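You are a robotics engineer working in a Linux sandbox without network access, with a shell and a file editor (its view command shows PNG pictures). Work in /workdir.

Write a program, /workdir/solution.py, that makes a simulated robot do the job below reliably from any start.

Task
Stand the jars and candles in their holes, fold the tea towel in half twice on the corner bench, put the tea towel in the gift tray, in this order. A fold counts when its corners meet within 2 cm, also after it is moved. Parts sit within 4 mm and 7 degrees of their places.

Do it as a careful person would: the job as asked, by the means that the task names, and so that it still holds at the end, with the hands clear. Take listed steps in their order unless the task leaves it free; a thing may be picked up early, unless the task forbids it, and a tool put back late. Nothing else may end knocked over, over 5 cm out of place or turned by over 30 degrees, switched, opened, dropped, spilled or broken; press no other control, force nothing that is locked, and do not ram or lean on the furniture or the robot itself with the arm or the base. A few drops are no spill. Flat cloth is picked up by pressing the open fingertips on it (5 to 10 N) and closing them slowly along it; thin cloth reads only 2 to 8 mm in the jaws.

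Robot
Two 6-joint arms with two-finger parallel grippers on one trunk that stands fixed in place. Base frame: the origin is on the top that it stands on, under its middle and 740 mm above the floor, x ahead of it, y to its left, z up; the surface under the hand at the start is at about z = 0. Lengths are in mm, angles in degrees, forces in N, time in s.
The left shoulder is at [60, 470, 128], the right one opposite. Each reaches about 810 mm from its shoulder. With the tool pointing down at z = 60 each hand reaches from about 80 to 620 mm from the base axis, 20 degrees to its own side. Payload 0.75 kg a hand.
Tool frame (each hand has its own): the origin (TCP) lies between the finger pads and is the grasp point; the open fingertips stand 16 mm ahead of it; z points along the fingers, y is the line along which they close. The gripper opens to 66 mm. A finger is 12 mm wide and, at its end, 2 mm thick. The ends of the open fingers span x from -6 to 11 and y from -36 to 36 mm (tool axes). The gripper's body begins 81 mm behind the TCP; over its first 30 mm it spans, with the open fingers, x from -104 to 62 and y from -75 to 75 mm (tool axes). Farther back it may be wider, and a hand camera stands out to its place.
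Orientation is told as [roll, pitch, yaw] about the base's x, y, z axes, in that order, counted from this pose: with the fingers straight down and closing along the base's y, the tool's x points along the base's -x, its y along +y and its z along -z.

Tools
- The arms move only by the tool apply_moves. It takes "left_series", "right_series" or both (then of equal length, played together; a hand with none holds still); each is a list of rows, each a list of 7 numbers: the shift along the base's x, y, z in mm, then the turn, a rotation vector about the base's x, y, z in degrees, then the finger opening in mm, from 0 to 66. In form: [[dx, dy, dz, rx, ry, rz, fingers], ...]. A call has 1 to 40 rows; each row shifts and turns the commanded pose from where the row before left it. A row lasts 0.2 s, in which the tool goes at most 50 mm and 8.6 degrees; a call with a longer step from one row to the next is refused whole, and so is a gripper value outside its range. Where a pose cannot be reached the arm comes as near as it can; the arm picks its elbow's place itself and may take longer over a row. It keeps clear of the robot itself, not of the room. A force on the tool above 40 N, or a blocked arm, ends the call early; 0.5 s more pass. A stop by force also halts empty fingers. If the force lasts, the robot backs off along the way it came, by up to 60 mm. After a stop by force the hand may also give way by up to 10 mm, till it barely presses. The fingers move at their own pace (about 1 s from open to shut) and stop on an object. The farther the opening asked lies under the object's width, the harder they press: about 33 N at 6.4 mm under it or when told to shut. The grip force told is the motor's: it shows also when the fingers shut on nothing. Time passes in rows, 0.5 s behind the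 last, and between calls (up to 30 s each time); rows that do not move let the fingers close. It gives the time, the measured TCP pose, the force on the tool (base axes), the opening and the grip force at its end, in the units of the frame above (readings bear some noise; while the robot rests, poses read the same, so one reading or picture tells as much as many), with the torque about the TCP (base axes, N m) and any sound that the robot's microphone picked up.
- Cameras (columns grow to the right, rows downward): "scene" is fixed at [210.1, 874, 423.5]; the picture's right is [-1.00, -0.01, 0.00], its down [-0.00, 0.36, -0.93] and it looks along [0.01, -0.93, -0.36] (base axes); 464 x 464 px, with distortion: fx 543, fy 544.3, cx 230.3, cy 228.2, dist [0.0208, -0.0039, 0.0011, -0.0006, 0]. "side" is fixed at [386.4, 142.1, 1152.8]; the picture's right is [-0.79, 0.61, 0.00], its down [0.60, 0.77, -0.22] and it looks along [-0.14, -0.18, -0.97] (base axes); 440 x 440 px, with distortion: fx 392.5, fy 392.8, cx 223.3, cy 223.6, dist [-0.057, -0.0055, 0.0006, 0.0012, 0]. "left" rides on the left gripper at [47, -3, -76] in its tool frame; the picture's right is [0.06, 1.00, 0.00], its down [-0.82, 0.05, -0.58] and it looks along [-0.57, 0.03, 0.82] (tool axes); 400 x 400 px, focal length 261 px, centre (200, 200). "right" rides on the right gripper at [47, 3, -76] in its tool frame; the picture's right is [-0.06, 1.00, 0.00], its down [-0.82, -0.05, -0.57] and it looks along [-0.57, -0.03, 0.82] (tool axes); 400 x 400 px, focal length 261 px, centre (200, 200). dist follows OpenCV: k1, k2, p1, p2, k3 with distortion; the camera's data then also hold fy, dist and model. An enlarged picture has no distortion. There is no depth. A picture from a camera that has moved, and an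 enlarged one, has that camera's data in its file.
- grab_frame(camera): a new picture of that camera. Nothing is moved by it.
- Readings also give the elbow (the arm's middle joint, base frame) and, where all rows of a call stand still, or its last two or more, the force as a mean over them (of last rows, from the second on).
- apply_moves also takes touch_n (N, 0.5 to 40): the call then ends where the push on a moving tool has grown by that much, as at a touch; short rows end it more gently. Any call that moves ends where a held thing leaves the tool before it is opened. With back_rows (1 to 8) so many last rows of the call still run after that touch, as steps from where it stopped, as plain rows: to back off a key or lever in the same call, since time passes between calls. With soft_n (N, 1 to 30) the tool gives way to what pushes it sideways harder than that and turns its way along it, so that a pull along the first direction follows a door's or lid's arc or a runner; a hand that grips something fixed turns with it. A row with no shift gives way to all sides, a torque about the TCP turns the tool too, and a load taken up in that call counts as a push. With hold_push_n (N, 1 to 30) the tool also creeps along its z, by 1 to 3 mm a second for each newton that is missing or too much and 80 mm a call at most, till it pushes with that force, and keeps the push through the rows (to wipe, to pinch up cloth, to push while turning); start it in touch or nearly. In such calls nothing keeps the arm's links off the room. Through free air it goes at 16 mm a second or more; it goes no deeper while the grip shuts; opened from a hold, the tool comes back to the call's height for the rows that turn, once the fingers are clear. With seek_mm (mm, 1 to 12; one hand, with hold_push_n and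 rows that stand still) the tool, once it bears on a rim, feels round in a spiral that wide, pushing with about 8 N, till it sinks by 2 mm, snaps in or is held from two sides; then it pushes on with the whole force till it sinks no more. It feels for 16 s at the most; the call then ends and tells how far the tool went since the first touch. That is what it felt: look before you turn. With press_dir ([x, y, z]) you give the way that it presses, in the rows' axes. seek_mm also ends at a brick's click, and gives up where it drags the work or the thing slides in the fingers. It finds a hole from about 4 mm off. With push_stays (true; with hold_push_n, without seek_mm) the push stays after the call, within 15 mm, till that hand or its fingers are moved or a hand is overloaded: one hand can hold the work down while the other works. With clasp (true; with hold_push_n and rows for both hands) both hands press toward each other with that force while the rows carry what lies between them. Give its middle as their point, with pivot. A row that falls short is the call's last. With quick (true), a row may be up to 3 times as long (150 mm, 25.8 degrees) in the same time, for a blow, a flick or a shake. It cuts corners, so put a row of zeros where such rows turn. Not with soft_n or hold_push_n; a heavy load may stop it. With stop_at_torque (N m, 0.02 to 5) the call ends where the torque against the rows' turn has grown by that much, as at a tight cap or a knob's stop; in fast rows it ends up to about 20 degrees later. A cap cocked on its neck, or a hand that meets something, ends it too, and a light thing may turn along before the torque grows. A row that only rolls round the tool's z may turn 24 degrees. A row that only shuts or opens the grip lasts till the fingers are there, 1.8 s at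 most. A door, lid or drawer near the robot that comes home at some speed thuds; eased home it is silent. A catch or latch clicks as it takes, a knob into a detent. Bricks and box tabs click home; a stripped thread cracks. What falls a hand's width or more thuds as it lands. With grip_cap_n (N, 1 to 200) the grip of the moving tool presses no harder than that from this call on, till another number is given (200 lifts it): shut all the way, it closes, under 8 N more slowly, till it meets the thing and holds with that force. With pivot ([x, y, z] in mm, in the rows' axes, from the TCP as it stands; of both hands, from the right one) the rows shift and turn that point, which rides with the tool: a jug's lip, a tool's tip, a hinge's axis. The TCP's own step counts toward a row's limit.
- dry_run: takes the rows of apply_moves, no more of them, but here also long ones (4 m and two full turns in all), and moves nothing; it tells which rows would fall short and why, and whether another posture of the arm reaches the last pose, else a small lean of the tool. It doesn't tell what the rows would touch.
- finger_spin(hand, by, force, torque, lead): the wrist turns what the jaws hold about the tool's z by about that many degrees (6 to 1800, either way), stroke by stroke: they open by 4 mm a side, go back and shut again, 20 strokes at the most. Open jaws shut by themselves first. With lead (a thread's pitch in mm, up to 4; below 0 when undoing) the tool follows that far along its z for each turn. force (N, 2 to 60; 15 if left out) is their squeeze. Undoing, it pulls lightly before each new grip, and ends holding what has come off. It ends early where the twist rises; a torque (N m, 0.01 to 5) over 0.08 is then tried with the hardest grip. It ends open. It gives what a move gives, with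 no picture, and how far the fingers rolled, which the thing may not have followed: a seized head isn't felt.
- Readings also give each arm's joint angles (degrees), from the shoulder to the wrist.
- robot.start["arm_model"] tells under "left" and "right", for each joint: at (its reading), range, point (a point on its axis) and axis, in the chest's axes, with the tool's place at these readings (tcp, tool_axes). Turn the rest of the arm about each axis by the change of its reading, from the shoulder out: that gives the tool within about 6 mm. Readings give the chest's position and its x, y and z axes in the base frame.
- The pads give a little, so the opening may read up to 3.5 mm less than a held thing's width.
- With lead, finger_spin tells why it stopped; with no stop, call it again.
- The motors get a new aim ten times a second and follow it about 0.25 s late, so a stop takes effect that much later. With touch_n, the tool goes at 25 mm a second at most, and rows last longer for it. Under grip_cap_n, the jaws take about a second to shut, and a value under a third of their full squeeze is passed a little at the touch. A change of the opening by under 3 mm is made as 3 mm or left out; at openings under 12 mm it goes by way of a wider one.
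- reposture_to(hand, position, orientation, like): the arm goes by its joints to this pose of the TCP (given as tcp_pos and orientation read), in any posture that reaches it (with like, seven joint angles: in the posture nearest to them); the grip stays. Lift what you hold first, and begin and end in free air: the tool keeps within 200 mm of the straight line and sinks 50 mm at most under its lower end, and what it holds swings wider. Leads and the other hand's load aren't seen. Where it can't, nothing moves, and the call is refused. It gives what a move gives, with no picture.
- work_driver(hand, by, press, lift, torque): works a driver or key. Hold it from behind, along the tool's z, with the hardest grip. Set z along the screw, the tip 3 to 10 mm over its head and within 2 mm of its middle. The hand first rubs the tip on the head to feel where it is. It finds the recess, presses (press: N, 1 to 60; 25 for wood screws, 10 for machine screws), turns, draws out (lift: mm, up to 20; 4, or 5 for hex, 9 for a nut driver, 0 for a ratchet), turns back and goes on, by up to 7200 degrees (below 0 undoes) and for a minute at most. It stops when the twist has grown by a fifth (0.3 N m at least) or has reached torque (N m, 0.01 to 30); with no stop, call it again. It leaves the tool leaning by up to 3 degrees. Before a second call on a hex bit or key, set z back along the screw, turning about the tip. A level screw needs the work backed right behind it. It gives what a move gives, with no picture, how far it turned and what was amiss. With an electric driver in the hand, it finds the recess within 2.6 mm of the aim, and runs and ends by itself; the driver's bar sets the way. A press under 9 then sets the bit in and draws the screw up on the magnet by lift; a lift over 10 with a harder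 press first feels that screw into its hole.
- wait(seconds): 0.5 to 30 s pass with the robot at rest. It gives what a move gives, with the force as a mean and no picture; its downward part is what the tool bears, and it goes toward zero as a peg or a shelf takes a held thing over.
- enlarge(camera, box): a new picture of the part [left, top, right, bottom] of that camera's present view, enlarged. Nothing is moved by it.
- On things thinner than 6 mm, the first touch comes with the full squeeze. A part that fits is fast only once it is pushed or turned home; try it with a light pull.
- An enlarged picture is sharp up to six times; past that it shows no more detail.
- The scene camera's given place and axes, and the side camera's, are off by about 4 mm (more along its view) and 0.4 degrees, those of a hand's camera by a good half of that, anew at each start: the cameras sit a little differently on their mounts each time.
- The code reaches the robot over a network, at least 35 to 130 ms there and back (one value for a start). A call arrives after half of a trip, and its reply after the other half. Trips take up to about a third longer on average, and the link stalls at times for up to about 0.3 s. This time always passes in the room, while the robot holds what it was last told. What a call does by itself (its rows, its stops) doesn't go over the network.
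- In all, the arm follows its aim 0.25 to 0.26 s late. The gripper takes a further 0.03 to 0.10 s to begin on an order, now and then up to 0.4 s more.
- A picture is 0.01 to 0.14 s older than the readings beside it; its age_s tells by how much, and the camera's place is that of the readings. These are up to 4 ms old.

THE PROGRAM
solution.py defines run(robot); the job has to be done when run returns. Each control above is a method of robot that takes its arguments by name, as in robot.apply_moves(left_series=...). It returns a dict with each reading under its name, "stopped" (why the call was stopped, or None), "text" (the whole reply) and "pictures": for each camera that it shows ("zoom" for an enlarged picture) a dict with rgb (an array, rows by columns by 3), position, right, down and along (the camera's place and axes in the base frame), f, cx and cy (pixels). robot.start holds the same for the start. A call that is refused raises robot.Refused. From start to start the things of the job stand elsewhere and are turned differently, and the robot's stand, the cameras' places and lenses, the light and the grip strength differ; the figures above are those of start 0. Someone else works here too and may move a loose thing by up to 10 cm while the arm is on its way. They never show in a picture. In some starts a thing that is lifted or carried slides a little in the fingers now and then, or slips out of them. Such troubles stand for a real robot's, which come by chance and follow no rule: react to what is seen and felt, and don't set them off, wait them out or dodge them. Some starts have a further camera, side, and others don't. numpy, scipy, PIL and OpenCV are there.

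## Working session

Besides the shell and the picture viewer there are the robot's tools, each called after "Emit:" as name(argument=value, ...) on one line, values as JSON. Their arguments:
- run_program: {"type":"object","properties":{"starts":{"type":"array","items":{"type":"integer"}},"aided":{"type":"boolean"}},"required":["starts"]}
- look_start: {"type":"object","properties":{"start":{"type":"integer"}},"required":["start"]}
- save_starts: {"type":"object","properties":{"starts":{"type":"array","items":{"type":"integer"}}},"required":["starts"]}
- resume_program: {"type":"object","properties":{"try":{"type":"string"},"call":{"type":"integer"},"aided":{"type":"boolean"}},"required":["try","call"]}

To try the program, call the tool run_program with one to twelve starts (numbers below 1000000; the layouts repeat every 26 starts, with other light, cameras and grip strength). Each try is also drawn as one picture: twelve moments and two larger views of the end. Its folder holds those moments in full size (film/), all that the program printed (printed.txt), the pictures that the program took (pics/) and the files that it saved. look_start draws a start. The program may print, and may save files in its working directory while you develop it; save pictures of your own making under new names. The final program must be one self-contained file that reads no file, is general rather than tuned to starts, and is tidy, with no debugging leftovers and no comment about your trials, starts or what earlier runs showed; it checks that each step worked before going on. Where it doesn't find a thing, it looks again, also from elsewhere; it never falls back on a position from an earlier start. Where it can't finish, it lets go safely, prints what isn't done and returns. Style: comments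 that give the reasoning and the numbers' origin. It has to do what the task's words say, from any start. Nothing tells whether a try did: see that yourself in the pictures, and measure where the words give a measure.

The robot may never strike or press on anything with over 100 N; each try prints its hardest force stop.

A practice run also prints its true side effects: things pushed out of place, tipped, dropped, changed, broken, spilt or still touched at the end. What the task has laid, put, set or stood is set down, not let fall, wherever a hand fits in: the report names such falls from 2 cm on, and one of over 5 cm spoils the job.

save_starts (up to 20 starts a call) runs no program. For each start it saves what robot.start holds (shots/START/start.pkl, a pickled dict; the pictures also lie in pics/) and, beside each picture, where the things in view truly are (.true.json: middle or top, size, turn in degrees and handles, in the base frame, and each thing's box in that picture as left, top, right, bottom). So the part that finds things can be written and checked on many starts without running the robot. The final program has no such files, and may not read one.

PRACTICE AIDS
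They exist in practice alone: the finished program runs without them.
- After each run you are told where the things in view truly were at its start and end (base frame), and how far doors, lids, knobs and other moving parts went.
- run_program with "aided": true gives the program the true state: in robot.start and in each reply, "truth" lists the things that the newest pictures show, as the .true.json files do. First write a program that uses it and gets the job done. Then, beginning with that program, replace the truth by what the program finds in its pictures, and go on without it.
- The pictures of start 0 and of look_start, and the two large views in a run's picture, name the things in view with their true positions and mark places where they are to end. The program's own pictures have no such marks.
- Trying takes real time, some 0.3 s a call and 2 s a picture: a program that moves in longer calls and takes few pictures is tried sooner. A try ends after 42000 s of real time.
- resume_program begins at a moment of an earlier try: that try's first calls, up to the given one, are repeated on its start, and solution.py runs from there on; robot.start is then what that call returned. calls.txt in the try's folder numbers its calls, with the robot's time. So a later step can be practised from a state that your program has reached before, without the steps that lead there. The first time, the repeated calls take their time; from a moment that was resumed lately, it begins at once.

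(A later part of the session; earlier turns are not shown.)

View /workdir/viz/a.png

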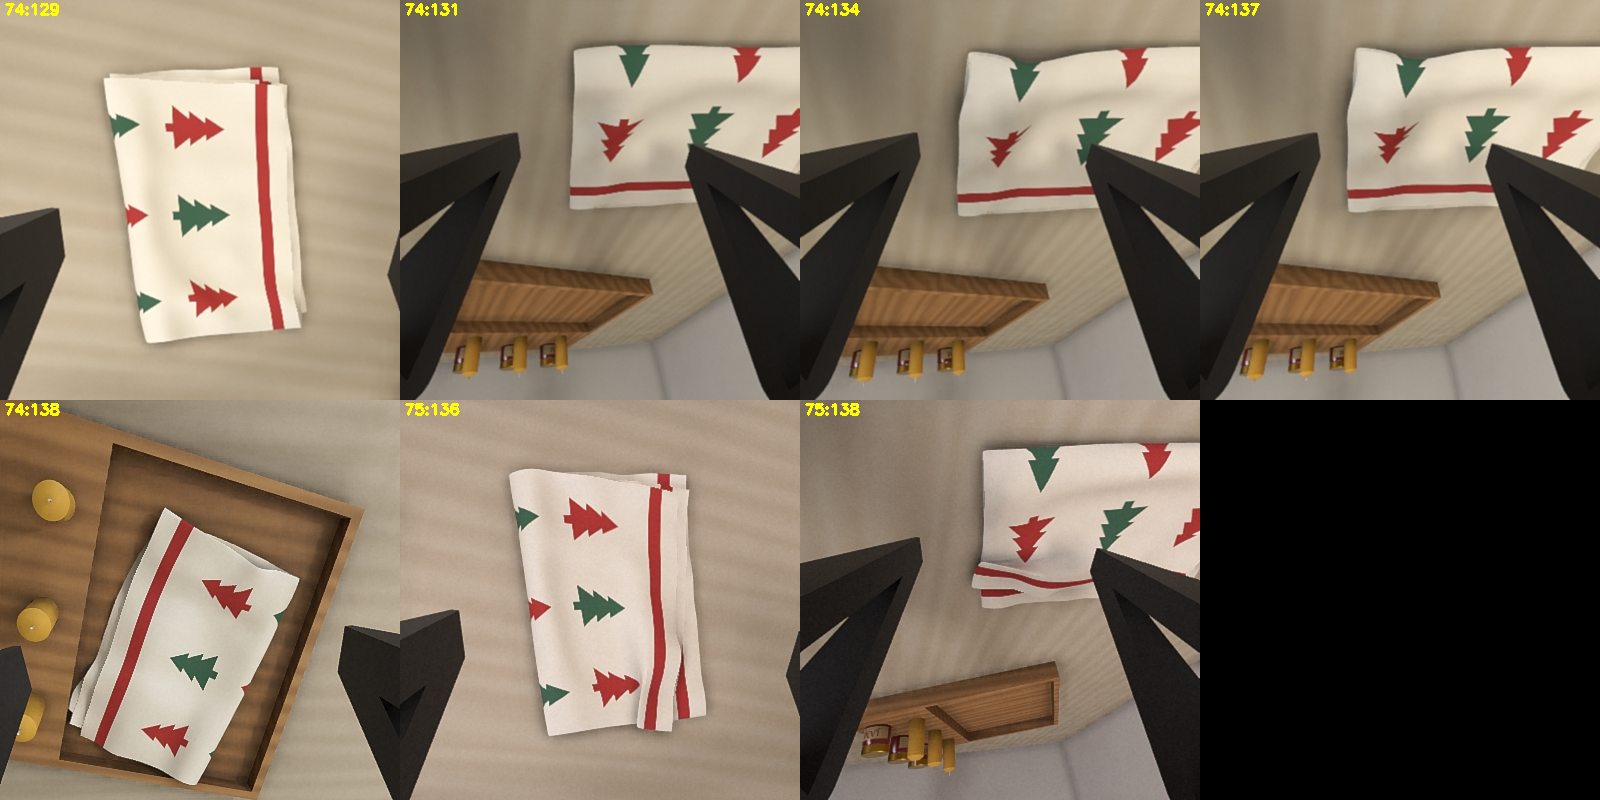

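```bash
cd /workdir && wc -l src/* && cat src/88_stow*
```

```text
   170 src/10_core.py
    39 src/15_bias.py
   210 src/20_motion.py
   226 src/30_picture.py
   176 src/40_tray.py
   129 src/45_eyes.py
    46 src/50_survey.py
    61 src/52_tray_move.py
   213 src/55_parts_sight.py
   351 src/60_parts.py
   302 src/70_cloth_sight.py
    53 src/72_stack_sight.py
   140 src/75_site.py
   424 src/80_spread.py
   231 src/85_fold.py
   159 src/88_stow.py
    61 src/90_run.py
  2991 total


# ---------------------------------------------------------------- putting the towel in the tray

class Scoop:
    """The hands' poses for taking the folded towel by the middle of the end that has the creases.

    `edge` is that middle and `angle` points from there along the towel. The right hand keeps its
    lean from first to last, so that the towel hangs square from it."""

    DEPTH, LEAN = 22, 20
    # Along and above `edge`. The hem is drawn in over the bay's rim, which bends all layers to trail,
    # so that none tucks under; from then on the towel is kept just taut.
    LAYING = ((265, 270), (265, 200), (225, 178), (185, 165), (150, 153), (112, 130), (80, 94), (48, 48), (25, 19))

    def __init__(self, edge, angle):
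        self.edge, self.angle = edge, angle

    def left(self, along, inside, height, roll, lean):
        """The left hand that far inside the second fold, which lies 70 mm beside the middle."""
        place = self.edge + along * toward(self.angle) + (70 - inside) * toward(self.angle + 90) + height * UP
        return {LEFT: tipped(LEFT, place, self.angle, roll, [lean])}

    def right(self, along, height, roll, opening=0):
        place = self.edge + along * toward(self.angle) + height * UP
        return {RIGHT: tipped(RIGHT, place, self.angle, roll, [self.LEAN], opening)}

    def at_corner(self, bite, opening):
        """One finger `bite` inside the crease; the roll brings the other down beside the stack, onto the bench."""
        return self.left(bite - opening / 2, 11, 3, 9, 15)

    def raised(self, bite, height=42):
        return self.left(bite, 17, height, -15, 35)

    def under(self, along, height=5, opening=66):
        return self.right(along, height, 52, opening)

    def entry(self, along):
        """The right hand near the raised corner, where the gap under the towel is widest."""
        return Scoop(self.edge + 20 * toward(self.angle + 90), self.angle).under(along)

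    def lifting(self):
        """Up and over the towel, so that it is hardly dragged."""
        return [self.right(*step) for step in ((32, 22, 46), (42, 36, 40), (58, 68, 35), (75, 100, 30), (75, 165, 25), (50, 270, 20))]

    def taking(self):
        return [self.at_corner(26, 44), self.raised(26) | self.entry(-12), self.under(self.DEPTH), *self.lifting()]

    def layings(self):
        """Ways to lay the towel down, as (cost, poses): best from far out, and with the held end laid flat.

        The last pose draws the fingers off it."""
        for hem, first_roll, last_roll in product((265, 250, 235), (0, 15, 30, 45), (30, 20, 10, 0)):
            rolls = np.interp(range(len(self.LAYING)), (1, 4, 7), (first_roll, first_roll / 2, last_roll))
            # Rolled fingers hold the hem out by 0.6 mm for each degree. It must not come down on the arm's own foot.
            poses = [self.right(min(along, hem - 0.6 * roll), height, roll)[RIGHT] for (along, height), roll in zip(self.LAYING, rolls)]
            poses.append(self.right(25 - 1.1 * last_roll, 85, last_roll)[RIGHT])
            line = self.edge + hem * toward(self.angle) + np.linspace(-70, 70, 9)[:, None] * toward(self.angle + 90)
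            gap = box_distance((line - SHOULDER[RIGHT])[:, :2], vec(102, 102)).min()
            yield 0.4 * (265 - hem) + 0.2 * first_roll + 0.4 * (30 - last_roll) + 3 * max(35 - gap, 0), poses


class Packer(Folder):
    """Carries the folded towel into the tray's bay."""

    def laying(self):
        """The right hand's best poses for laying the towel in the bay, either way round."""
        tray = self.eyes.tray
        ways = [way for angle in (tray.pose[2], tray.pose[2] + 180)
                for way in Scoop(tray.to_base(BAY_MIDDLE, 0) - LENGTH / 4 * toward(angle), angle).layings()]
        return [{RIGHT: pose} for pose in self.site.best_ways({RIGHT: ways}, 10)[0][RIGHT]]

    def scoop_lack(self, middle, angle):
        """How far the hands fall short of taking up a folded towel that lies so."""
        return self.site.lack(Scoop(middle - LENGTH / 4 * toward(angle + 90), angle + 90).taking(), 50)

    def turn_quarter(self, quarter):
        """Turns the folded towel so that its creases face the robot, where the hands can take it; gives it, or None."""
        poses = [(vec(x, y, 0), angle) for x in range(300, 441, 10) for y in range(-60, 121, 10) for angle in range(-100, -39, 5)]
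        costs = [self.site.crowding(middle, angle, QUARTER_SIZE + 10) + 0.03 * abs(angle + 90) + 0.01 * norm(middle - quarter.middle)
                 for middle, angle in poses]
        # The cloth lags behind the fingers' turn by some 10 degrees.
        goal = cheapest(poses, costs, lambda pose: max(self.scoop_lack(pose[0], pose[1] + off) for off in (0, 12)))
        handles = {hand: SIDE[hand] * vec(-35, 70, 0) for hand in HANDS}
        for _ in range(3):
            if not quarter or self.scoop_lack(quarter.middle, quarter.angle) < 3:
                return quarter
            start = quarter.middle, quarter.angle
            quarter = self.measure_quarter(*(goal if self.slide_to(QUARTER_SIZE, start, goal, handles) else start))
        return None

    def take_quarter(self, quarter, bite):
        """Takes all four layers in the right hand; gives the scoop.

        A finger only pushes a flat crease ahead of it. So the left hand first raises the corner
        at which all layers are one, and the finger goes in below."""
        body, angle, opening = self.body, quarter.angle + 90, bite + 18
        by_corner = lambda corner: Scoop(corner - 70 * toward(angle + 90), angle)
        above = lifted(by_corner(quarter.corner).at_corner(bite, opening)[LEFT], 70)
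        shift = self.sight({LEFT: above}, {LEFT: quarter.top}, {LEFT: quarter.corner})[LEFT]
        corner, scoop = by_corner(quarter.corner + shift), Scoop(quarter.crease + shift, angle)
        self.sweep(corner.at_corner(bite, opening), opening, toward(angle))
        self.carry([corner.raised(bite)], speed=80)
        body.travel(scoop.under(-25, 50), opening=66, height=100)
        self.come_down(scoop.entry(-12))
        self.carry([scoop.entry(scoop.DEPTH), scoop.under(scoop.DEPTH)], speed=60)
        self.carry([scoop.under(scoop.DEPTH, 8) | corner.raised(bite, 30)], speed=60, rest=0)
        for opening in (53, 40, 30, 20, 12, 0):
            self.carry([scoop.under(scoop.DEPTH, 8, opening)], opening=opening, rest=0)
        body.fingers([RIGHT], [0, 0])
        # Four layers read 3 mm or more, the upper two alone 2.5 mm or less.
        if body.arm[RIGHT].opening < 2.75:
            self.carry([scoop.under(scoop.DEPTH, 8, 30)], opening=30)
            self.carry([scoop.under(-20, 8, 30), scoop.under(-30, 70, 30)], speed=60)
            self.carry([corner.left(16, 11, 10, 3, 15)], speed=60)
            raise Slip
        body.fingers([LEFT], [24])
        self.carry([corner.left(24, -10, 90, -15, 35)], speed=100)
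        body.park([LEFT])
        return scoop

    def lay_in_bay(self, scoop, steps):
        self.carry(scoop.lifting(), speed=100)
        if self.body.travel(steps[0], speed=140, rest=4):
            raise Slip
        self.carry(steps[1:-1], speed=90)
        self.body.fingers([RIGHT], [24])
        self.carry(steps[-1:], speed=60)
        return self.measure_in_bay()

    def measure_in_bay(self):
        tray = self.eyes.tray
        return self.measure_quarter(tray.to_base(BAY_MIDDLE, 0), tray.pose[2] - 90, RIGHT, 12.0)

    def stow(self, quarter):
        """Puts the towel in the bay, as long as it lies neatly folded on the bench; gives it as it lies there, or None."""
        # A deeper bite leaves more of a crease, but gathers an arch even where the corner does not curl up.
        for bite in (26, 32, 44, 26, 44):
            quarter = quarter and quarter.neat and self.turn_quarter(quarter)
            if not (quarter and quarter.neat):
                break
            locate_tray(self.body, self.eyes)
            steps = self.laying()
            try:
                return self.lay_in_bay(self.take_quarter(quarter, bite), steps)
            except Slip:
                self.set_down()
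                quarter = self.measure_quarter(quarter.middle, quarter.angle)
        return None

    def fold_and_stow(self):
        """Folds the towel and puts it in the bay; whatever spoils a fold, it is spread out anew."""
        for attempt in range(5):
            try:
                if stowed := self.stow(self.fold_again(self.fold_once(strict=attempt < 2))):
                    return stowed
            except Slip:
                self.set_down()
        raise Trouble("the tea towel cannot be folded neatly")
```

```bash
cd /workdir && cat src/20_motion* src/90_run*
```

```text
# ---------------------------------------------------------------- moving

ROW_TIME, ROW_TURN, MAX_ROWS = 0.2, 7.8, 40


def parked(hand):
    return vec(300, 330 * SIDE[hand], 280), tool_axes(0)


class Arm:
    """One arm: its last reading, and how far each joint's command stands ahead of it (its play).

    The command itself is never told. For each joint, a Kalman filter over the play and the
    friction's size learns both from where the free arm comes to rest."""

    def __init__(self, hand):
        self.hand = hand
        self.play, self.friction = np.zeros(6), np.ones(6)
        self.doubt = np.tile(np.diag([1.0, 0.25 ** 2]), (6, 1, 1))
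        self.asked_opening = None
        self.bias = PoseBias(hand)

    def read(self, reply):
        get = lambda name: reply[f"{self.hand}_{name}"]
        self.read_place = vec(get("tcp_pos"))
        self.read_axes = Rotation.from_euler("xyz", get("orientation"), degrees=True).as_matrix() @ FINGERS_DOWN
        self.force = vec(get("wrist_force"))
        self.opening = get("opening")
        self.grip = get("grasp_force")
        if self.asked_opening is None:
            self.asked_opening = 0.0 if self.grip > 5 else min(self.opening, 66.0)

    @property
    def pose(self):
        return self.bias.true_pose(self.read_place, self.read_axes)

    @property
    def place(self):
        return self.pose[0]

    @property
    def axes(self):
        return self.pose[1]

    def command(self, q):
        frames, _, _, tcp = links(self.hand, q + joint_lag(self.hand, q)[0] + self.play)
        return tcp, frames[5]

    def rows(self, poses, opening):
        """Rows that take the arm through `poses` (as read), with the joints' lag allowed for."""
        q = joints(self.hand, self.read_place, self.read_axes)
        place, axes = self.command(q)
        rows, play = [], self.play
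        for pose in poses:
            next_q = joints(self.hand, *pose)
            friction = joint_lag(self.hand, next_q)[1] * self.friction
            self.play = np.clip(self.play + 5 * (next_q - q), -friction, friction)
            next_place, next_axes = self.command(next_q)
            rows.append(vec(next_place - place, rotvec(next_axes @ axes.T), opening).tolist())
            q, place, axes = next_q, next_place, next_axes
        self.play = play
        return rows

    def moved(self, rows, reply, bearing):
        """Takes a move's reply; what the rows asked and the joints did not follow is their play."""
        before = expected = joints(self.hand, self.read_place, self.read_axes)
        place, axes = self.command(before)
        for row in rows:
            place, axes = place + row[:3], turn(row[3:6]) @ axes
            asked = joints(self.hand, place, axes)
            weight, friction = joint_lag(self.hand, expected)
            way = np.clip((asked - weight - expected) / (friction * self.friction), -1, 1)
            expected = asked - weight - way * friction * self.friction
        self.read(reply)
        self.asked_opening = rows[-1][6]
        q = joints(self.hand, self.read_place, self.read_axes)
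        weight, friction = joint_lag(self.hand, q)
        self.play = asked - q - weight
        if reply["stopped"] or f"{self.hand} hand out of reach" in reply["text"]:
            self.play = np.clip(-weight, -friction, friction)
        elif not bearing:
            self.doubt[:, 0, 0] += (0.15 * friction) ** 2 * (abs(q - before).sum() / 20 + 0.1)
            for j in range(6):
                if abs(q[j] - before[j]) > 0.08 and abs(way[j]) > 0.9:
                    self.learn_play(j, np.sign(way[j]) * friction[j])
                elif abs(self.play[j]) > friction[j] * self.friction[j]:
                    self.learn_play(j, np.sign(self.play[j]) * friction[j])

    def learn_play(self, j, edge):
        """Joint j was dragged along, so its play is truly at this edge of the friction's band."""
        slopes, noise = vec(1, edge), (0.3 * abs(edge) + 0.02) ** 2
        surprise = self.play[j] - edge * self.friction[j]
        if surprise ** 2 > 6 * (slopes @ self.doubt[j] @ slopes + noise):
            # The robot has shifted the command by itself, as it does to keep up a push.
            self.doubt[j, 0, 0] += 25 * surprise ** 2
        gain = self.doubt[j] @ slopes / (slopes @ self.doubt[j] @ slopes + noise)
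        self.doubt[j] -= np.outer(gain, slopes @ self.doubt[j])
        self.play[j] -= gain[0] * surprise
        self.friction[j] = np.clip(self.friction[j] + gain[1] * surprise, 0.4, 1.8)


class Body:
    """Moves the two arms along straight lines between true poses."""

    def __init__(self, robot):
        self.robot = robot
        self.arm = {hand: Arm(hand) for hand in HANDS}
        for arm in self.arm.values():
            arm.read(robot.start)

    def apply(self, series, bearing=False, **options):
        """Plays rows for one hand or both; gives why they were stopped, or None.

        `bearing` tells that the move ends against something, which says nothing about friction."""
        parts = np.max([[np.ceil(max(norm(row[:3]) / 49.5, norm(row[3:6]) / 8.5, 1)) for row in rows]
                        for rows in series.values()], axis=0).astype(int).tolist()
        series = {hand: [[v / n for v in row[:6]] + row[6:] for row, n in zip(rows, parts) for _ in range(n)]
                  for hand, rows in series.items()}
        count = len(next(iter(series.values())))
        for first in range(0, count, MAX_ROWS):
            part = {hand: rows[first:first + MAX_ROWS] for hand, rows in series.items()}
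            reply = self.robot.apply_moves(**{f"{hand}_series": rows for hand, rows in part.items()}, **options)
            for hand, arm in self.arm.items():
                if hand in part:
                    arm.moved(part[hand], reply, bearing or "hold_push_n" in options)
                else:
                    arm.read(reply)
            self.reply = reply
            if reply["stopped"]:
                return reply["stopped"]
        return None

    def follow(self, paths, speed=220.0, opening=None, rest=1, **options):
        """Takes each hand in `paths` through its list of (place, axes), the hands in step."""
        knots = {}
        for hand, path in paths.items():
            arm = self.arm[hand]
            places, axes = zip((arm.read_place, arm.read_axes), *(arm.bias.read_pose(*pose) for pose in path))
            knots[hand] = np.array(places), Rotation.from_matrix(np.array(axes))
        length = np.max([np.maximum(np.linalg.norm(np.diff(places, axis=0), axis=1) / (speed * ROW_TIME),
                                    np.degrees((turns[1:] * turns[:-1].inv()).magnitude()) / ROW_TURN)
                         for places, turns in knots.values()], axis=0)
        times = vec(0, np.cumsum(np.maximum(length, 1e-3)))
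        ticks = np.linspace(0, times[-1], int(np.ceil(times[-1])) + 1)[1:]
        series = {}
        for hand, (places, turns) in knots.items():
            arm = self.arm[hand]
            poses = zip(np.array([np.interp(ticks, times, column) for column in places.T]).T,
                        Slerp(times, turns)(ticks).as_matrix())
            asked = arm.asked_opening if opening is None else opening
            series[hand] = arm.rows(poses, asked) + [[0] * 6 + [asked]] * rest
        return self.apply(series, **options)

    def move(self, hand, place, axes=None, **options):
        axes = self.arm[hand].axes if axes is None else axes
        return self.follow({hand: [(vec(place), axes)]}, **options)

    def route(self, hand, goal, height, spread):
        """Up to `height`, outward by `spread`, by the joints to the same beside the goal, and in to it."""
        ends = [within_reach(hand, vec(place[:2], height), axes) if place[2] < height else (place, axes)
                for place, axes in (self.arm[hand].pose, goal)]
        floor = min(place[2] for place, _ in ends)
        aside = [joints(hand, place + [0, SIDE[hand] * spread, 0], axes) for place, axes in ends]
        between = [links(hand, q) for q in np.linspace(*aside, 14)]
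        between = [(vec(tcp[:2], max(tcp[2], floor)), frames[5]) for frames, _, _, tcp in between]
        return [ends[0]] + between + [ends[1], goal]

    def routes(self, goals, height):
        """The most direct routes for the hands in `goals` on which the arms keep apart."""
        still = {hand: self.arm[hand].pose for hand in HANDS if hand not in goals}
        for spread, lift in ((0, 0), (70, 0), (150, 0), (150, 120), (240, 120)):
            paths = {hand: self.route(hand, goal, height + lift, spread) for hand, goal in goals.items()}
            gaps = [clearance({**still, **dict(zip(paths, poses))}, 40) for poses in zip(*paths.values())]
            if min(gaps) >= min(20, gaps[0] - 3, gaps[-1] - 3):
                return paths
        raise Trouble("the arms are in each other's way")

    def travel(self, goals, height=150.0, **options):
        """Moves to the poses in `goals`, not sideways below `height`.

        Up there the joints go straight to their goal, so no joint leaves its range on the way.
        A row that brushes the end of the reach ends its call; the rest is then planned anew."""
        for _ in range(3):
            stopped = self.follow(self.routes(goals, height), **options)
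            if stopped or all(norm(self.arm[hand].place - pose[0]) < 25 for hand, pose in goals.items()):
                break
        return stopped

    def park(self, hands=HANDS, **options):
        return self.travel({hand: parked(hand) for hand in hands}, **options)

    def settle(self, goals, tolerance=2.0, tries=3, **options):
        """Moves to the poses in `goals` and takes up what the soft joints leave over."""
        for _ in range(tries):
            stopped = self.follow({hand: [pose] for hand, pose in goals.items()}, rest=1, **options)
            goals = {hand: pose for hand, pose in goals.items()
                     if norm(self.arm[hand].place - pose[0]) > tolerance}
            if stopped or not goals:
                return stopped
        return None

    def shift(self, shifts, rows=1, **options):
        """Shifts the command as it stands, as is needed while a hand bears on something."""
        return self.apply({hand: [vec(vec(by) / rows, 0, 0, 0, self.arm[hand].asked_opening).tolist()] * rows
                           for hand, by in shifts.items()}, **options)

    def fingers(self, hands, openings, **options):
        return self.apply({hand: [[0] * 6 + [float(o)] for o in openings] for hand in hands}, **options)


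# ---------------------------------------------------------------- the job

class Job:
    """The job's steps."""

    def __init__(self, robot):
        self.body = Body(robot)
        self.eyes = Eyes(self.body)
        self.towel = Packer(self.body, self.eyes)
        self.goods = Goods(self.body, self.eyes, self.towel.site)
        self.tray_home = None

    def make_room(self):
        """Finds tray, board and parts; draws the tray aside, for room to fold in, and the towel off the tray."""
        body, eyes, towel, site = self.body, self.eyes, self.towel, self.towel.site
        survey_arms(body, eyes)
        picture = self.goods.view(*BOARD_VIEWS[0])
        site.notice(picture)
        site.loose_parts = standing_parts(picture)
        towel.choose_lane()
        self.tray_home = eyes.tray.pose.copy()
        # Turning the towel after its first fold takes a gap of some 420 mm between board and tray.
        draw_tray_aside(body, eyes, min(-200, site.board_edge - 420))
        cloth = towel.clear_tray()
        self.goods.choose_handover(lambda points: np.minimum(towel.room(points), cloth.distance(points)))

    def tidy_up(self):
        """Draws the tray back to where it stood, and sees that all is still in it."""
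        pull_tray(self.body, self.eyes, lambda tray: norm((tray.pose - self.tray_home)[:2]))
        self.goods.stand_all()
        self.towel.measure_in_bay()
        self.body.park()

    def let_go_safely(self):
        """Lowers whatever the hands hold till it bears on something, and takes them out of the way."""
        body = self.body
        for hand, arm in body.arm.items():
            if arm.asked_opening == 0 and arm.opening > 12:
                body.move(hand, on_bench(arm.place), touch_n=8)
        self.towel.set_down()
        body.park()


def run(robot):
    job = Job(robot)
    steps = [("make room on the bench", job.make_room),
             ("stand the jars and candles in their holes", job.goods.stand_all),
             ("fold the tea towel twice and put it in the tray", job.towel.fold_and_stow),
             ("put the tray back and check it", job.tidy_up)]
    try:
        while steps:
            steps[0][1]()
            steps.pop(0)
    except (Trouble, Slip, robot.Refused) as trouble:
        print(f"Stopped: {trouble}. Not done: {'; '.join(name for name, _ in steps)}.")
        try:
            job.let_go_safely()
        except (Trouble, robot.Refused) as further:
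            print(f"The hands could not be taken out of the way: {further}.")
```

```bash
cd /workdir && cat src/85_fold* src/72_stack*
```

```text
# ---------------------------------------------------------------- folding

# Half the size of the towel after one fold and after two: across the stripes, and along them.
HALF_SIZE, QUARTER_SIZE = vec(WIDTH / 2, LENGTH / 4), vec(WIDTH / 4, LENGTH / 4)


class Flap:
    """The hands' poses for the second fold, which turns the near side of the half over to the far one.

    `place` tells where the cloth lies that is so far along from the crease and across from the near
    edge; `angle` points across; `shifts` tell how far beside that each hand sees it. The fingers are
    rolled toward the cloth that hangs from them."""

    # How far along, and how deep, each hand holds the edge.
    GRIPS = {LEFT: (165, 28), RIGHT: (9, 20)}

    def __init__(self, place, angle, shifts=None):
        self.angle = angle
        self.place = lambda hand, along, across: place(along, across) + (shifts[hand] if shifts else 0)

    def right(self, along, across, height, roll, lean=25):
        return tipped(RIGHT, self.place(RIGHT, along, across) + height * UP, self.angle, roll, [lean])

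    def under(self, along, across, height=4, opening=66, roll=55):
        """The left hand with one finger under the edge."""
        return tipped(LEFT, self.place(LEFT, along, across) + height * UP, self.angle, roll, [25], opening)

    def swung(self, angle, height=None, beyond=0, opening=0):
        """Both hands with the edge swung over by that angle. The cloth's bend takes 14 mm off the way."""
        poses = {}
        # The left hand stands up early on the way, or its wrist would pass through the straight posture.
        for hand, first_roll, leans in ((LEFT, 45, (25, 14, 18, 30)), (RIGHT, 10, (25, 28, 32, 35))):
            along, depth = self.GRIPS[hand]
            start, end = self.place(hand, along, depth), self.place(hand, along, WIDTH - depth)
            out, up, _ = toward(angle)
            place = start + (1 - out) / 2 * (end - start) + (beyond - 14 * angle / 180) * toward(self.angle)
            poses[hand] = tipped(hand, place + (height or 10 + 0.4 * up * norm(end - start)) * UP, self.angle,
                                 np.interp(angle, (0, 90, 180), (first_roll, 0, -32)),
                                 np.interp(angle, (0, 30, 75, 180), leans) + np.arange(0, 19, 2), opening)
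        return poses

    def raised_edge(self):
        """The right hand holding the edge up, and the left one about to reach under it."""
        return {RIGHT: self.right(17, 24, 33, -15, 30), LEFT: self.under(50, -10)}

    def key_steps(self):
        return [{RIGHT: self.right(9, 2, 2, 2, 15)}, self.raised_edge(), {LEFT: self.under(165, 28, opening=50)},
                *map(self.swung, (15, 30, 45, 90)), self.swung(180, 11), self.swung(180, 12, 35, 20)]


class Folder(Spreader):
    """Folds the flat towel twice."""

    def stretch(self, spots, by):
        """Presses the two hands on these spots and moves them apart by that much, as measured."""
        out = {hand: unit(spots[hand] - spots[OTHER[hand]]) for hand in HANDS}
        if not self.press_on({hand: [spots[hand], spots[hand] + by / 2 * out[hand]] for hand in HANDS}, 5):
            return
        goals = {hand: self.tip(hand) @ out[hand] + by / 2 for hand in HANDS}
        for _ in range(4):
            left = {hand: max(goals[hand] - self.tip(hand) @ out[hand], 0) for hand in HANDS}
            if sum(left.values()) < 1:
                break
            self.body.shift({hand: left[hand] * out[hand] for hand in HANDS}, rows=3, hold_push_n=5)
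        self.lift_off(HANDS)

    def unshear(self, layers):
        """Takes out the shear by which the towel's ends would miss each other; gives its layers, or None.

        The weave keeps a shear even as it hangs. A pull along the shorter diagonal undoes it
        between the fingers; the first 4 mm of the pull spring back. The aim lies 8 mm to the side that
        makes up for the longer way which the outer layer has to go round the second fold."""
        shear = lambda: np.radians(np.mean([layer.shear for layer in layers.values()]))
        first, far = shear(), max(min(layer.own[:, 0].max() for layer in layers.values()) - 15, 212)
        for _ in range(3):
            miss = first * LENGTH + (shear() - first) * (far - 20) + 8
            if abs(miss) < 6:
                break
            us = {LEFT: 20, RIGHT: far} if miss > 0 else {LEFT: far, RIGHT: 20}
            self.stretch({hand: layers[hand].at(us[hand], 115 * SIDE[hand]) for hand in HANDS}, 4 + 0.85 * abs(miss))
            if not (layers := self.flat_layers(self.look())):
                break
        return layers

    def fold_across(self, layers):
        """The first fold: hangs the towel from its middle line and lays it down away from the robot; gives its middle.

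        The far half, with the kink left from spreading, comes to lie below."""
        edges = {hand: layers[hand].at(LENGTH / 2 + 1, SIDE[hand] * WIDTH / 2) for hand in HANDS}
        ways = lambda: {hand: self.edge_grips(edges[hand], -SIDE[hand] * layers[hand].v) for hand in HANDS}
        above = {hand: lifted(path[0], 90) for hand, path in self.site.best_ways(ways(), PINCH)[0].items()}
        shifts = self.sight(above, layers, edges)
        edges = {hand: edges[hand] + shifts[hand] for hand in HANDS}
        if not (poses := self.take_up(ways(), again=0)):
            raise Slip
        ridge, across = (edges[LEFT] + edges[RIGHT]) / 2, unit(edges[LEFT] - edges[RIGHT])
        spans = {hand: (0, (place + axes @ TIP - ridge) @ across + SIDE[hand]) for hand, (place, axes) in poses.items()}
        start = (ridge - self.lane_middle) @ toward(self.lane_angle)
        pose = lambda place, roll=0: self.facing_poses(place, self.lane_angle, spans, roll)
        # The hems meet the bench at a height of 182, on a gentle slope, so that even curled corners trail
        # and do not tuck under. The fingers end tipped toward the cloth, so that the ridge is laid flat too.
        laying = lambda middle: [pose(middle + along * toward(self.lane_angle) + height * UP, roll) for along, height, roll in (
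            (-190, 215, 0), (-188, 192, 0), (-140, 177, 0), (-95, 158, 0), (-62, 137, 0), (-30, 108, 0),
            (15, 62, 0), (50, 30, -20), (80, 14, -45), (103, 36, -45))]
        middles = [self.in_lane(along, across) for along in range(-45, 46, 10) for across in range(-24, 25, 6)]
        costs = self.site.crowding(middles, self.lane_angle + 90, HALF_SIZE + [6, 10]) + [
            0.01 * norm(middle - self.in_lane(-10, 0)) for middle in middles]
        middle = cheapest(middles, costs, lambda middle: self.site.lack(laying(middle)[:1] + laying(middle)[-3:], 24))
        steps = laying(middle)
        self.carry([pose(self.in_lane(start, 0, 150)), pose(self.in_lane(start, 0, 215)), steps[0]], speed=110, rest=4)
        self.carry(steps[1:-1], speed=100)
        self.body.fingers(HANDS, [24])
        self.carry([steps[-1], pose(middle + 103 * toward(self.lane_angle) + 100 * UP, -10)], speed=100)
        return middle

    def measure_half(self, middle, angle):
        """The half that should lie there, with its open end to the left of `angle`."""
        picture = self.look_over(LEFT, rectangle(middle, angle, HALF_SIZE + 20, 3))
        cloth = Cloth([picture], 4.0)
        top = top_layer(cloth, toward(angle - 90))
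        return top and Half(top, cloth)

    def measure_quarter(self, middle, angle, hand=LEFT, height=6.0):
        """The folded towel that should lie there, with its open end to the left of `angle`."""
        picture = self.look_over(hand, rectangle(middle, angle, QUARTER_SIZE + 30, 3))
        cloth = Cloth([picture], height)
        return Quarter(cloth, angle) if cloth.mask.any() else None

    def slide_to(self, half, start, goal, handles):
        """Presses both hands on the folded towel and draws it from one pose to another."""
        way = self.site.way_for(half, start, goal, handles)
        # The fingers part a little as they go, which keeps the cloth between them taut.
        return self.drag({hand: [middle + turn_z(angle) @ (handle + 5 * i / len(way) * unit(handle)) + 3 * UP
                                 for i, (middle, angle) in enumerate(way)] for hand, handle in handles.items()})

    def flap_lack(self, middle, angle):
        """How far the hands fall short of making the second fold on a half that lies so."""
        def place(along, across):
            return middle + turn_z(angle) @ vec(vec(across, along) - HALF_SIZE, 0)

        return self.site.lack(Flap(place, angle).key_steps(), 40)

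    def turn_half(self, half):
        """Turns the half so that a stripe faces the robot, at a place where the hands can fold it; gives it, or None."""
        poses = [(vec(x, y, 0), angle) for x in range(270, 371, 10) for y in range(-20, 221, 10) for angle in range(-30, 31, 5)]
        costs = [self.site.crowding(middle, angle, HALF_SIZE + [0, 15]) + 0.03 * abs(angle - 5) + 0.01 * norm(middle - [315, 60, 0])
                 for middle, angle in poses]
        goal = cheapest(poses, costs, lambda pose: max(self.flap_lack(pose[0], pose[1] + off) for off in (-6, 6)))
        # At these corners the fingers pull most of the cloth after them, and push little ahead.
        handles = {hand: SIDE[hand] * vec(100, 62, 0) for hand in HANDS}
        for _ in range(3):
            start = half.middle, half.angle
            half = self.measure_half(*(goal if self.slide_to(HALF_SIZE, start, goal, handles) else start))
            if not half or self.flap_lack(half.middle, half.angle) < 4:
                return half
        return None

    def fold_once(self, strict):
        """Spreads the towel and folds it in half; gives the half, or None. If `strict`, it has to leave a margin."""
        layers = self.unshear(self.spread())
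        half = layers and self.measure_half(self.fold_across(layers), self.lane_angle + 90)
        return None if half and strict and not half.true else half

    def sweep(self, poses, opening, inward):
        """Grips an edge: one finger stays on the cloth while the other sweeps in along the bench."""
        self.touch_down(poses, opening, 6)
        openings = [*range(opening, 11, -4), 0]
        rows = [vec(inward * (before - after) / 2, 0, 0, 0, after).tolist() for before, after in zip(openings, openings[1:])]
        if self.body.apply({hand: rows for hand in poses}, hold_push_n=6):
            self.body.fingers(poses, [0, 0])
        if self.empty(poses):
            raise Slip

    def fold_over(self, half):
        """The second fold: takes the near edge at both ends and turns it over.

        The right hand sweeps the edge up at the crease, where the layers are one. That opens
        the way for a finger of the left hand, which runs along under both layers to the corner."""
        body, top = self.body, half.top
        layers = dict.fromkeys(HANDS, top)
        shifts = self.sight(Flap(half.at, half.angle).swung(90, 90), layers,
                            {hand: half.at(along, depth) for hand, (along, depth) in Flap.GRIPS.items()})
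        flap = Flap(half.at, half.angle, shifts)
        self.sweep({RIGHT: flap.right(9, 2, 2, 2.15, 15)}, 40, top.v)
        poses = flap.raised_edge()
        self.carry([{RIGHT: poses[RIGHT]}], speed=80)
        # Wide open, the upper finger comes down well above the raised edge and beyond it.
        body.travel({LEFT: flap.under(100, -20, 50)}, opening=66, height=100)
        self.come_down({LEFT: poses[LEFT]})
        self.carry([{LEFT: flap.under(50, 30)}], speed=60)
        self.carry([{LEFT: flap.under(110, 30), RIGHT: flap.right(9, 20, 20, 10)}], speed=60, rest=0)
        self.carry([{LEFT: flap.under(165, 28)}], speed=60)
        for opening, roll in ((53, 55), (40, 53), (30, 50), (20, 47), (12, 45), (0, 45)):
            self.carry([{LEFT: flap.under(165, 28, 5, opening, roll)}], opening=opening, rest=0)
        body.fingers([LEFT], [0, 0])
        if self.empty(HANDS):
            raise Slip
        self.carry([flap.swung(angle) for angle in range(15, 91, 15)], speed=100, rest=2)
        views = self.views()
        near_side = [flap.place(LEFT, *spot) for spot in product(range(90, 190, 4), range(0, 80, 4))]
        if views[LEFT].at(views[LEFT].ink, np.array(near_side)).mean() > 0.03:
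            # The lower layer has stayed behind, so the upper one is laid back on it.
            self.carry([flap.swung(60), flap.swung(30), flap.swung(0, 8)], speed=100)
            self.carry([flap.swung(0, 8, 0, 24)], opening=24)
            self.carry([flap.swung(0, 8, -40, 24), flap.swung(0, 70, -45, 24)], speed=50)
            raise Slip
        # Lifting the edge drags the far side by up to 25 mm, so the landing is aimed anew.
        far_side = {hand: half.at(along, WIDTH - depth) for hand, (along, depth) in Flap.GRIPS.items()}
        seen = self.shifts_seen(views, layers, far_side, 30)
        flap = Flap(half.at, half.angle, {hand: shifts[hand] if seen[hand] is None else seen[hand] for hand in HANDS})
        self.carry([flap.swung(angle) for angle in range(105, 151, 15)], speed=100, rest=0)
        self.carry([flap.swung(165), flap.swung(180, 11)], speed=60)
        self.carry([flap.swung(180, 11, 0, 20)], opening=20)
        self.carry([flap.swung(180, 12, 35, 20), flap.swung(180, 70, 40, 20)], speed=50)

    def fold_again(self, half):
        """Makes the second fold, as long as there is a neat half to make it on; gives the result, or None."""
        for _ in range(4):
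            if half and half.neat and self.flap_lack(half.middle, half.angle) >= 4:
                half = self.turn_half(half)
            if not (half and half.neat):
                break
            try:
                self.fold_over(half)
                return self.measure_quarter(half.at(LENGTH / 4, 3 * WIDTH / 4), half.angle)
            except Slip:
                self.set_down()
                half = self.measure_half(half.middle, half.angle)
        return None


# ---------------------------------------------------------------- measuring the folded towel

class Half:
    """The towel folded once: its top layer, counted from the open end, and the outline of both layers.

    A layer that ends short may be hidden, but it makes the outline larger than that of a neat half."""

    def __init__(self, top, cloth):
        def beyond(starts, way):
            return float(np.median([cloth.reach(start, way) for start in starts]))

        def stripe(side):
            rays = top.at(np.arange(20, 60, 5)[:, None], side * np.arange(100, 134, 0.5))
            return [ray[(cloth.at(cloth.red, ray) > 0.5).argmax()] for ray in rays]

        self.top, self.middle, self.angle = top, top.at(LENGTH / 4, 0), top.angle + 90
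        # For each side (the sign of v): the outline's u at the open end and at the crease, and its v at the corner.
        vs = {side: side * np.arange(90, 121, 5) for side in (1, -1)}
        end = {side: 30 - beyond(top.at(30, vs[side]), -top.u) for side in vs}
        self.crease = {side: 160 + beyond(top.at(160, vs[side]), top.u) for side in vs}
        edge = {side: side * (100 + beyond(top.at(np.arange(15, 50, 5), side * 100), side * top.v)) for side in vs}
        self.drift = (edge[1] + edge[-1]) / 2
        # By how much the layers miss each other at the worse corner; the crease's bulge adds 3 mm to the length.
        self.miss = np.hypot(edge[1] - edge[-1] - WIDTH, max(2 * abs(self.crease[side] - end[side] - LENGTH / 2 - 3) for side in vs))
        self.neat = len(top.own) >= 8 and self.miss < 22
        # A lower layer that stands out shows as a wider hem. On the far side, the second fold adds to that.
        self.offset = beyond(stripe(1), top.v) - beyond(stripe(-1), -top.v)
        self.true = self.miss < 17 and -10 < self.offset < 5.5

    def at(self, along, across):
        """The place so far from the crease and from the near side, midway between the layers."""
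        return self.top.at(self.crease[-1] - along, across - WIDTH / 2 + self.drift * along / (LENGTH / 2 - 30))


class Quarter:
    """The towel folded twice, as the rectangle round its outline; its open end lies to the left of `angle`."""

    def __init__(self, cloth, near_angle):
        middle, size, angle = cv2.minAreaRect(cloth.rim[:, :2].astype(np.float32))
        quarters = round((near_angle - angle) / 90)
        self.middle, self.angle = vec(middle, 0), angle + 90 * quarters
        self.width, self.length = size[::-1] if quarters % 2 else size
        self.fill = cloth.mask.sum() / (self.width * self.length)
        inward, left = toward(self.angle + 90), toward(self.angle + 180)
        self.top = top_layer(cloth, inward)
        # The middle of the end that has the creases, and the corner where they meet the second fold.
        self.crease = self.middle - cloth.reach(self.middle, -inward) * inward
        side = self.crease + 15 * inward + cloth.reach(self.crease + 15 * inward, left) * left
        self.corner = side + (25 - cloth.reach(side + 25 * inward - 12 * left, -inward)) * inward
        # Layers that miss each other by 2 cm make the outline 1 cm larger than that of a neat towel.
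        self.neat = self.top is not None and abs(self.width - 142) < 13 and abs(self.length - 201) < 14 and self.fill > 0.85
```

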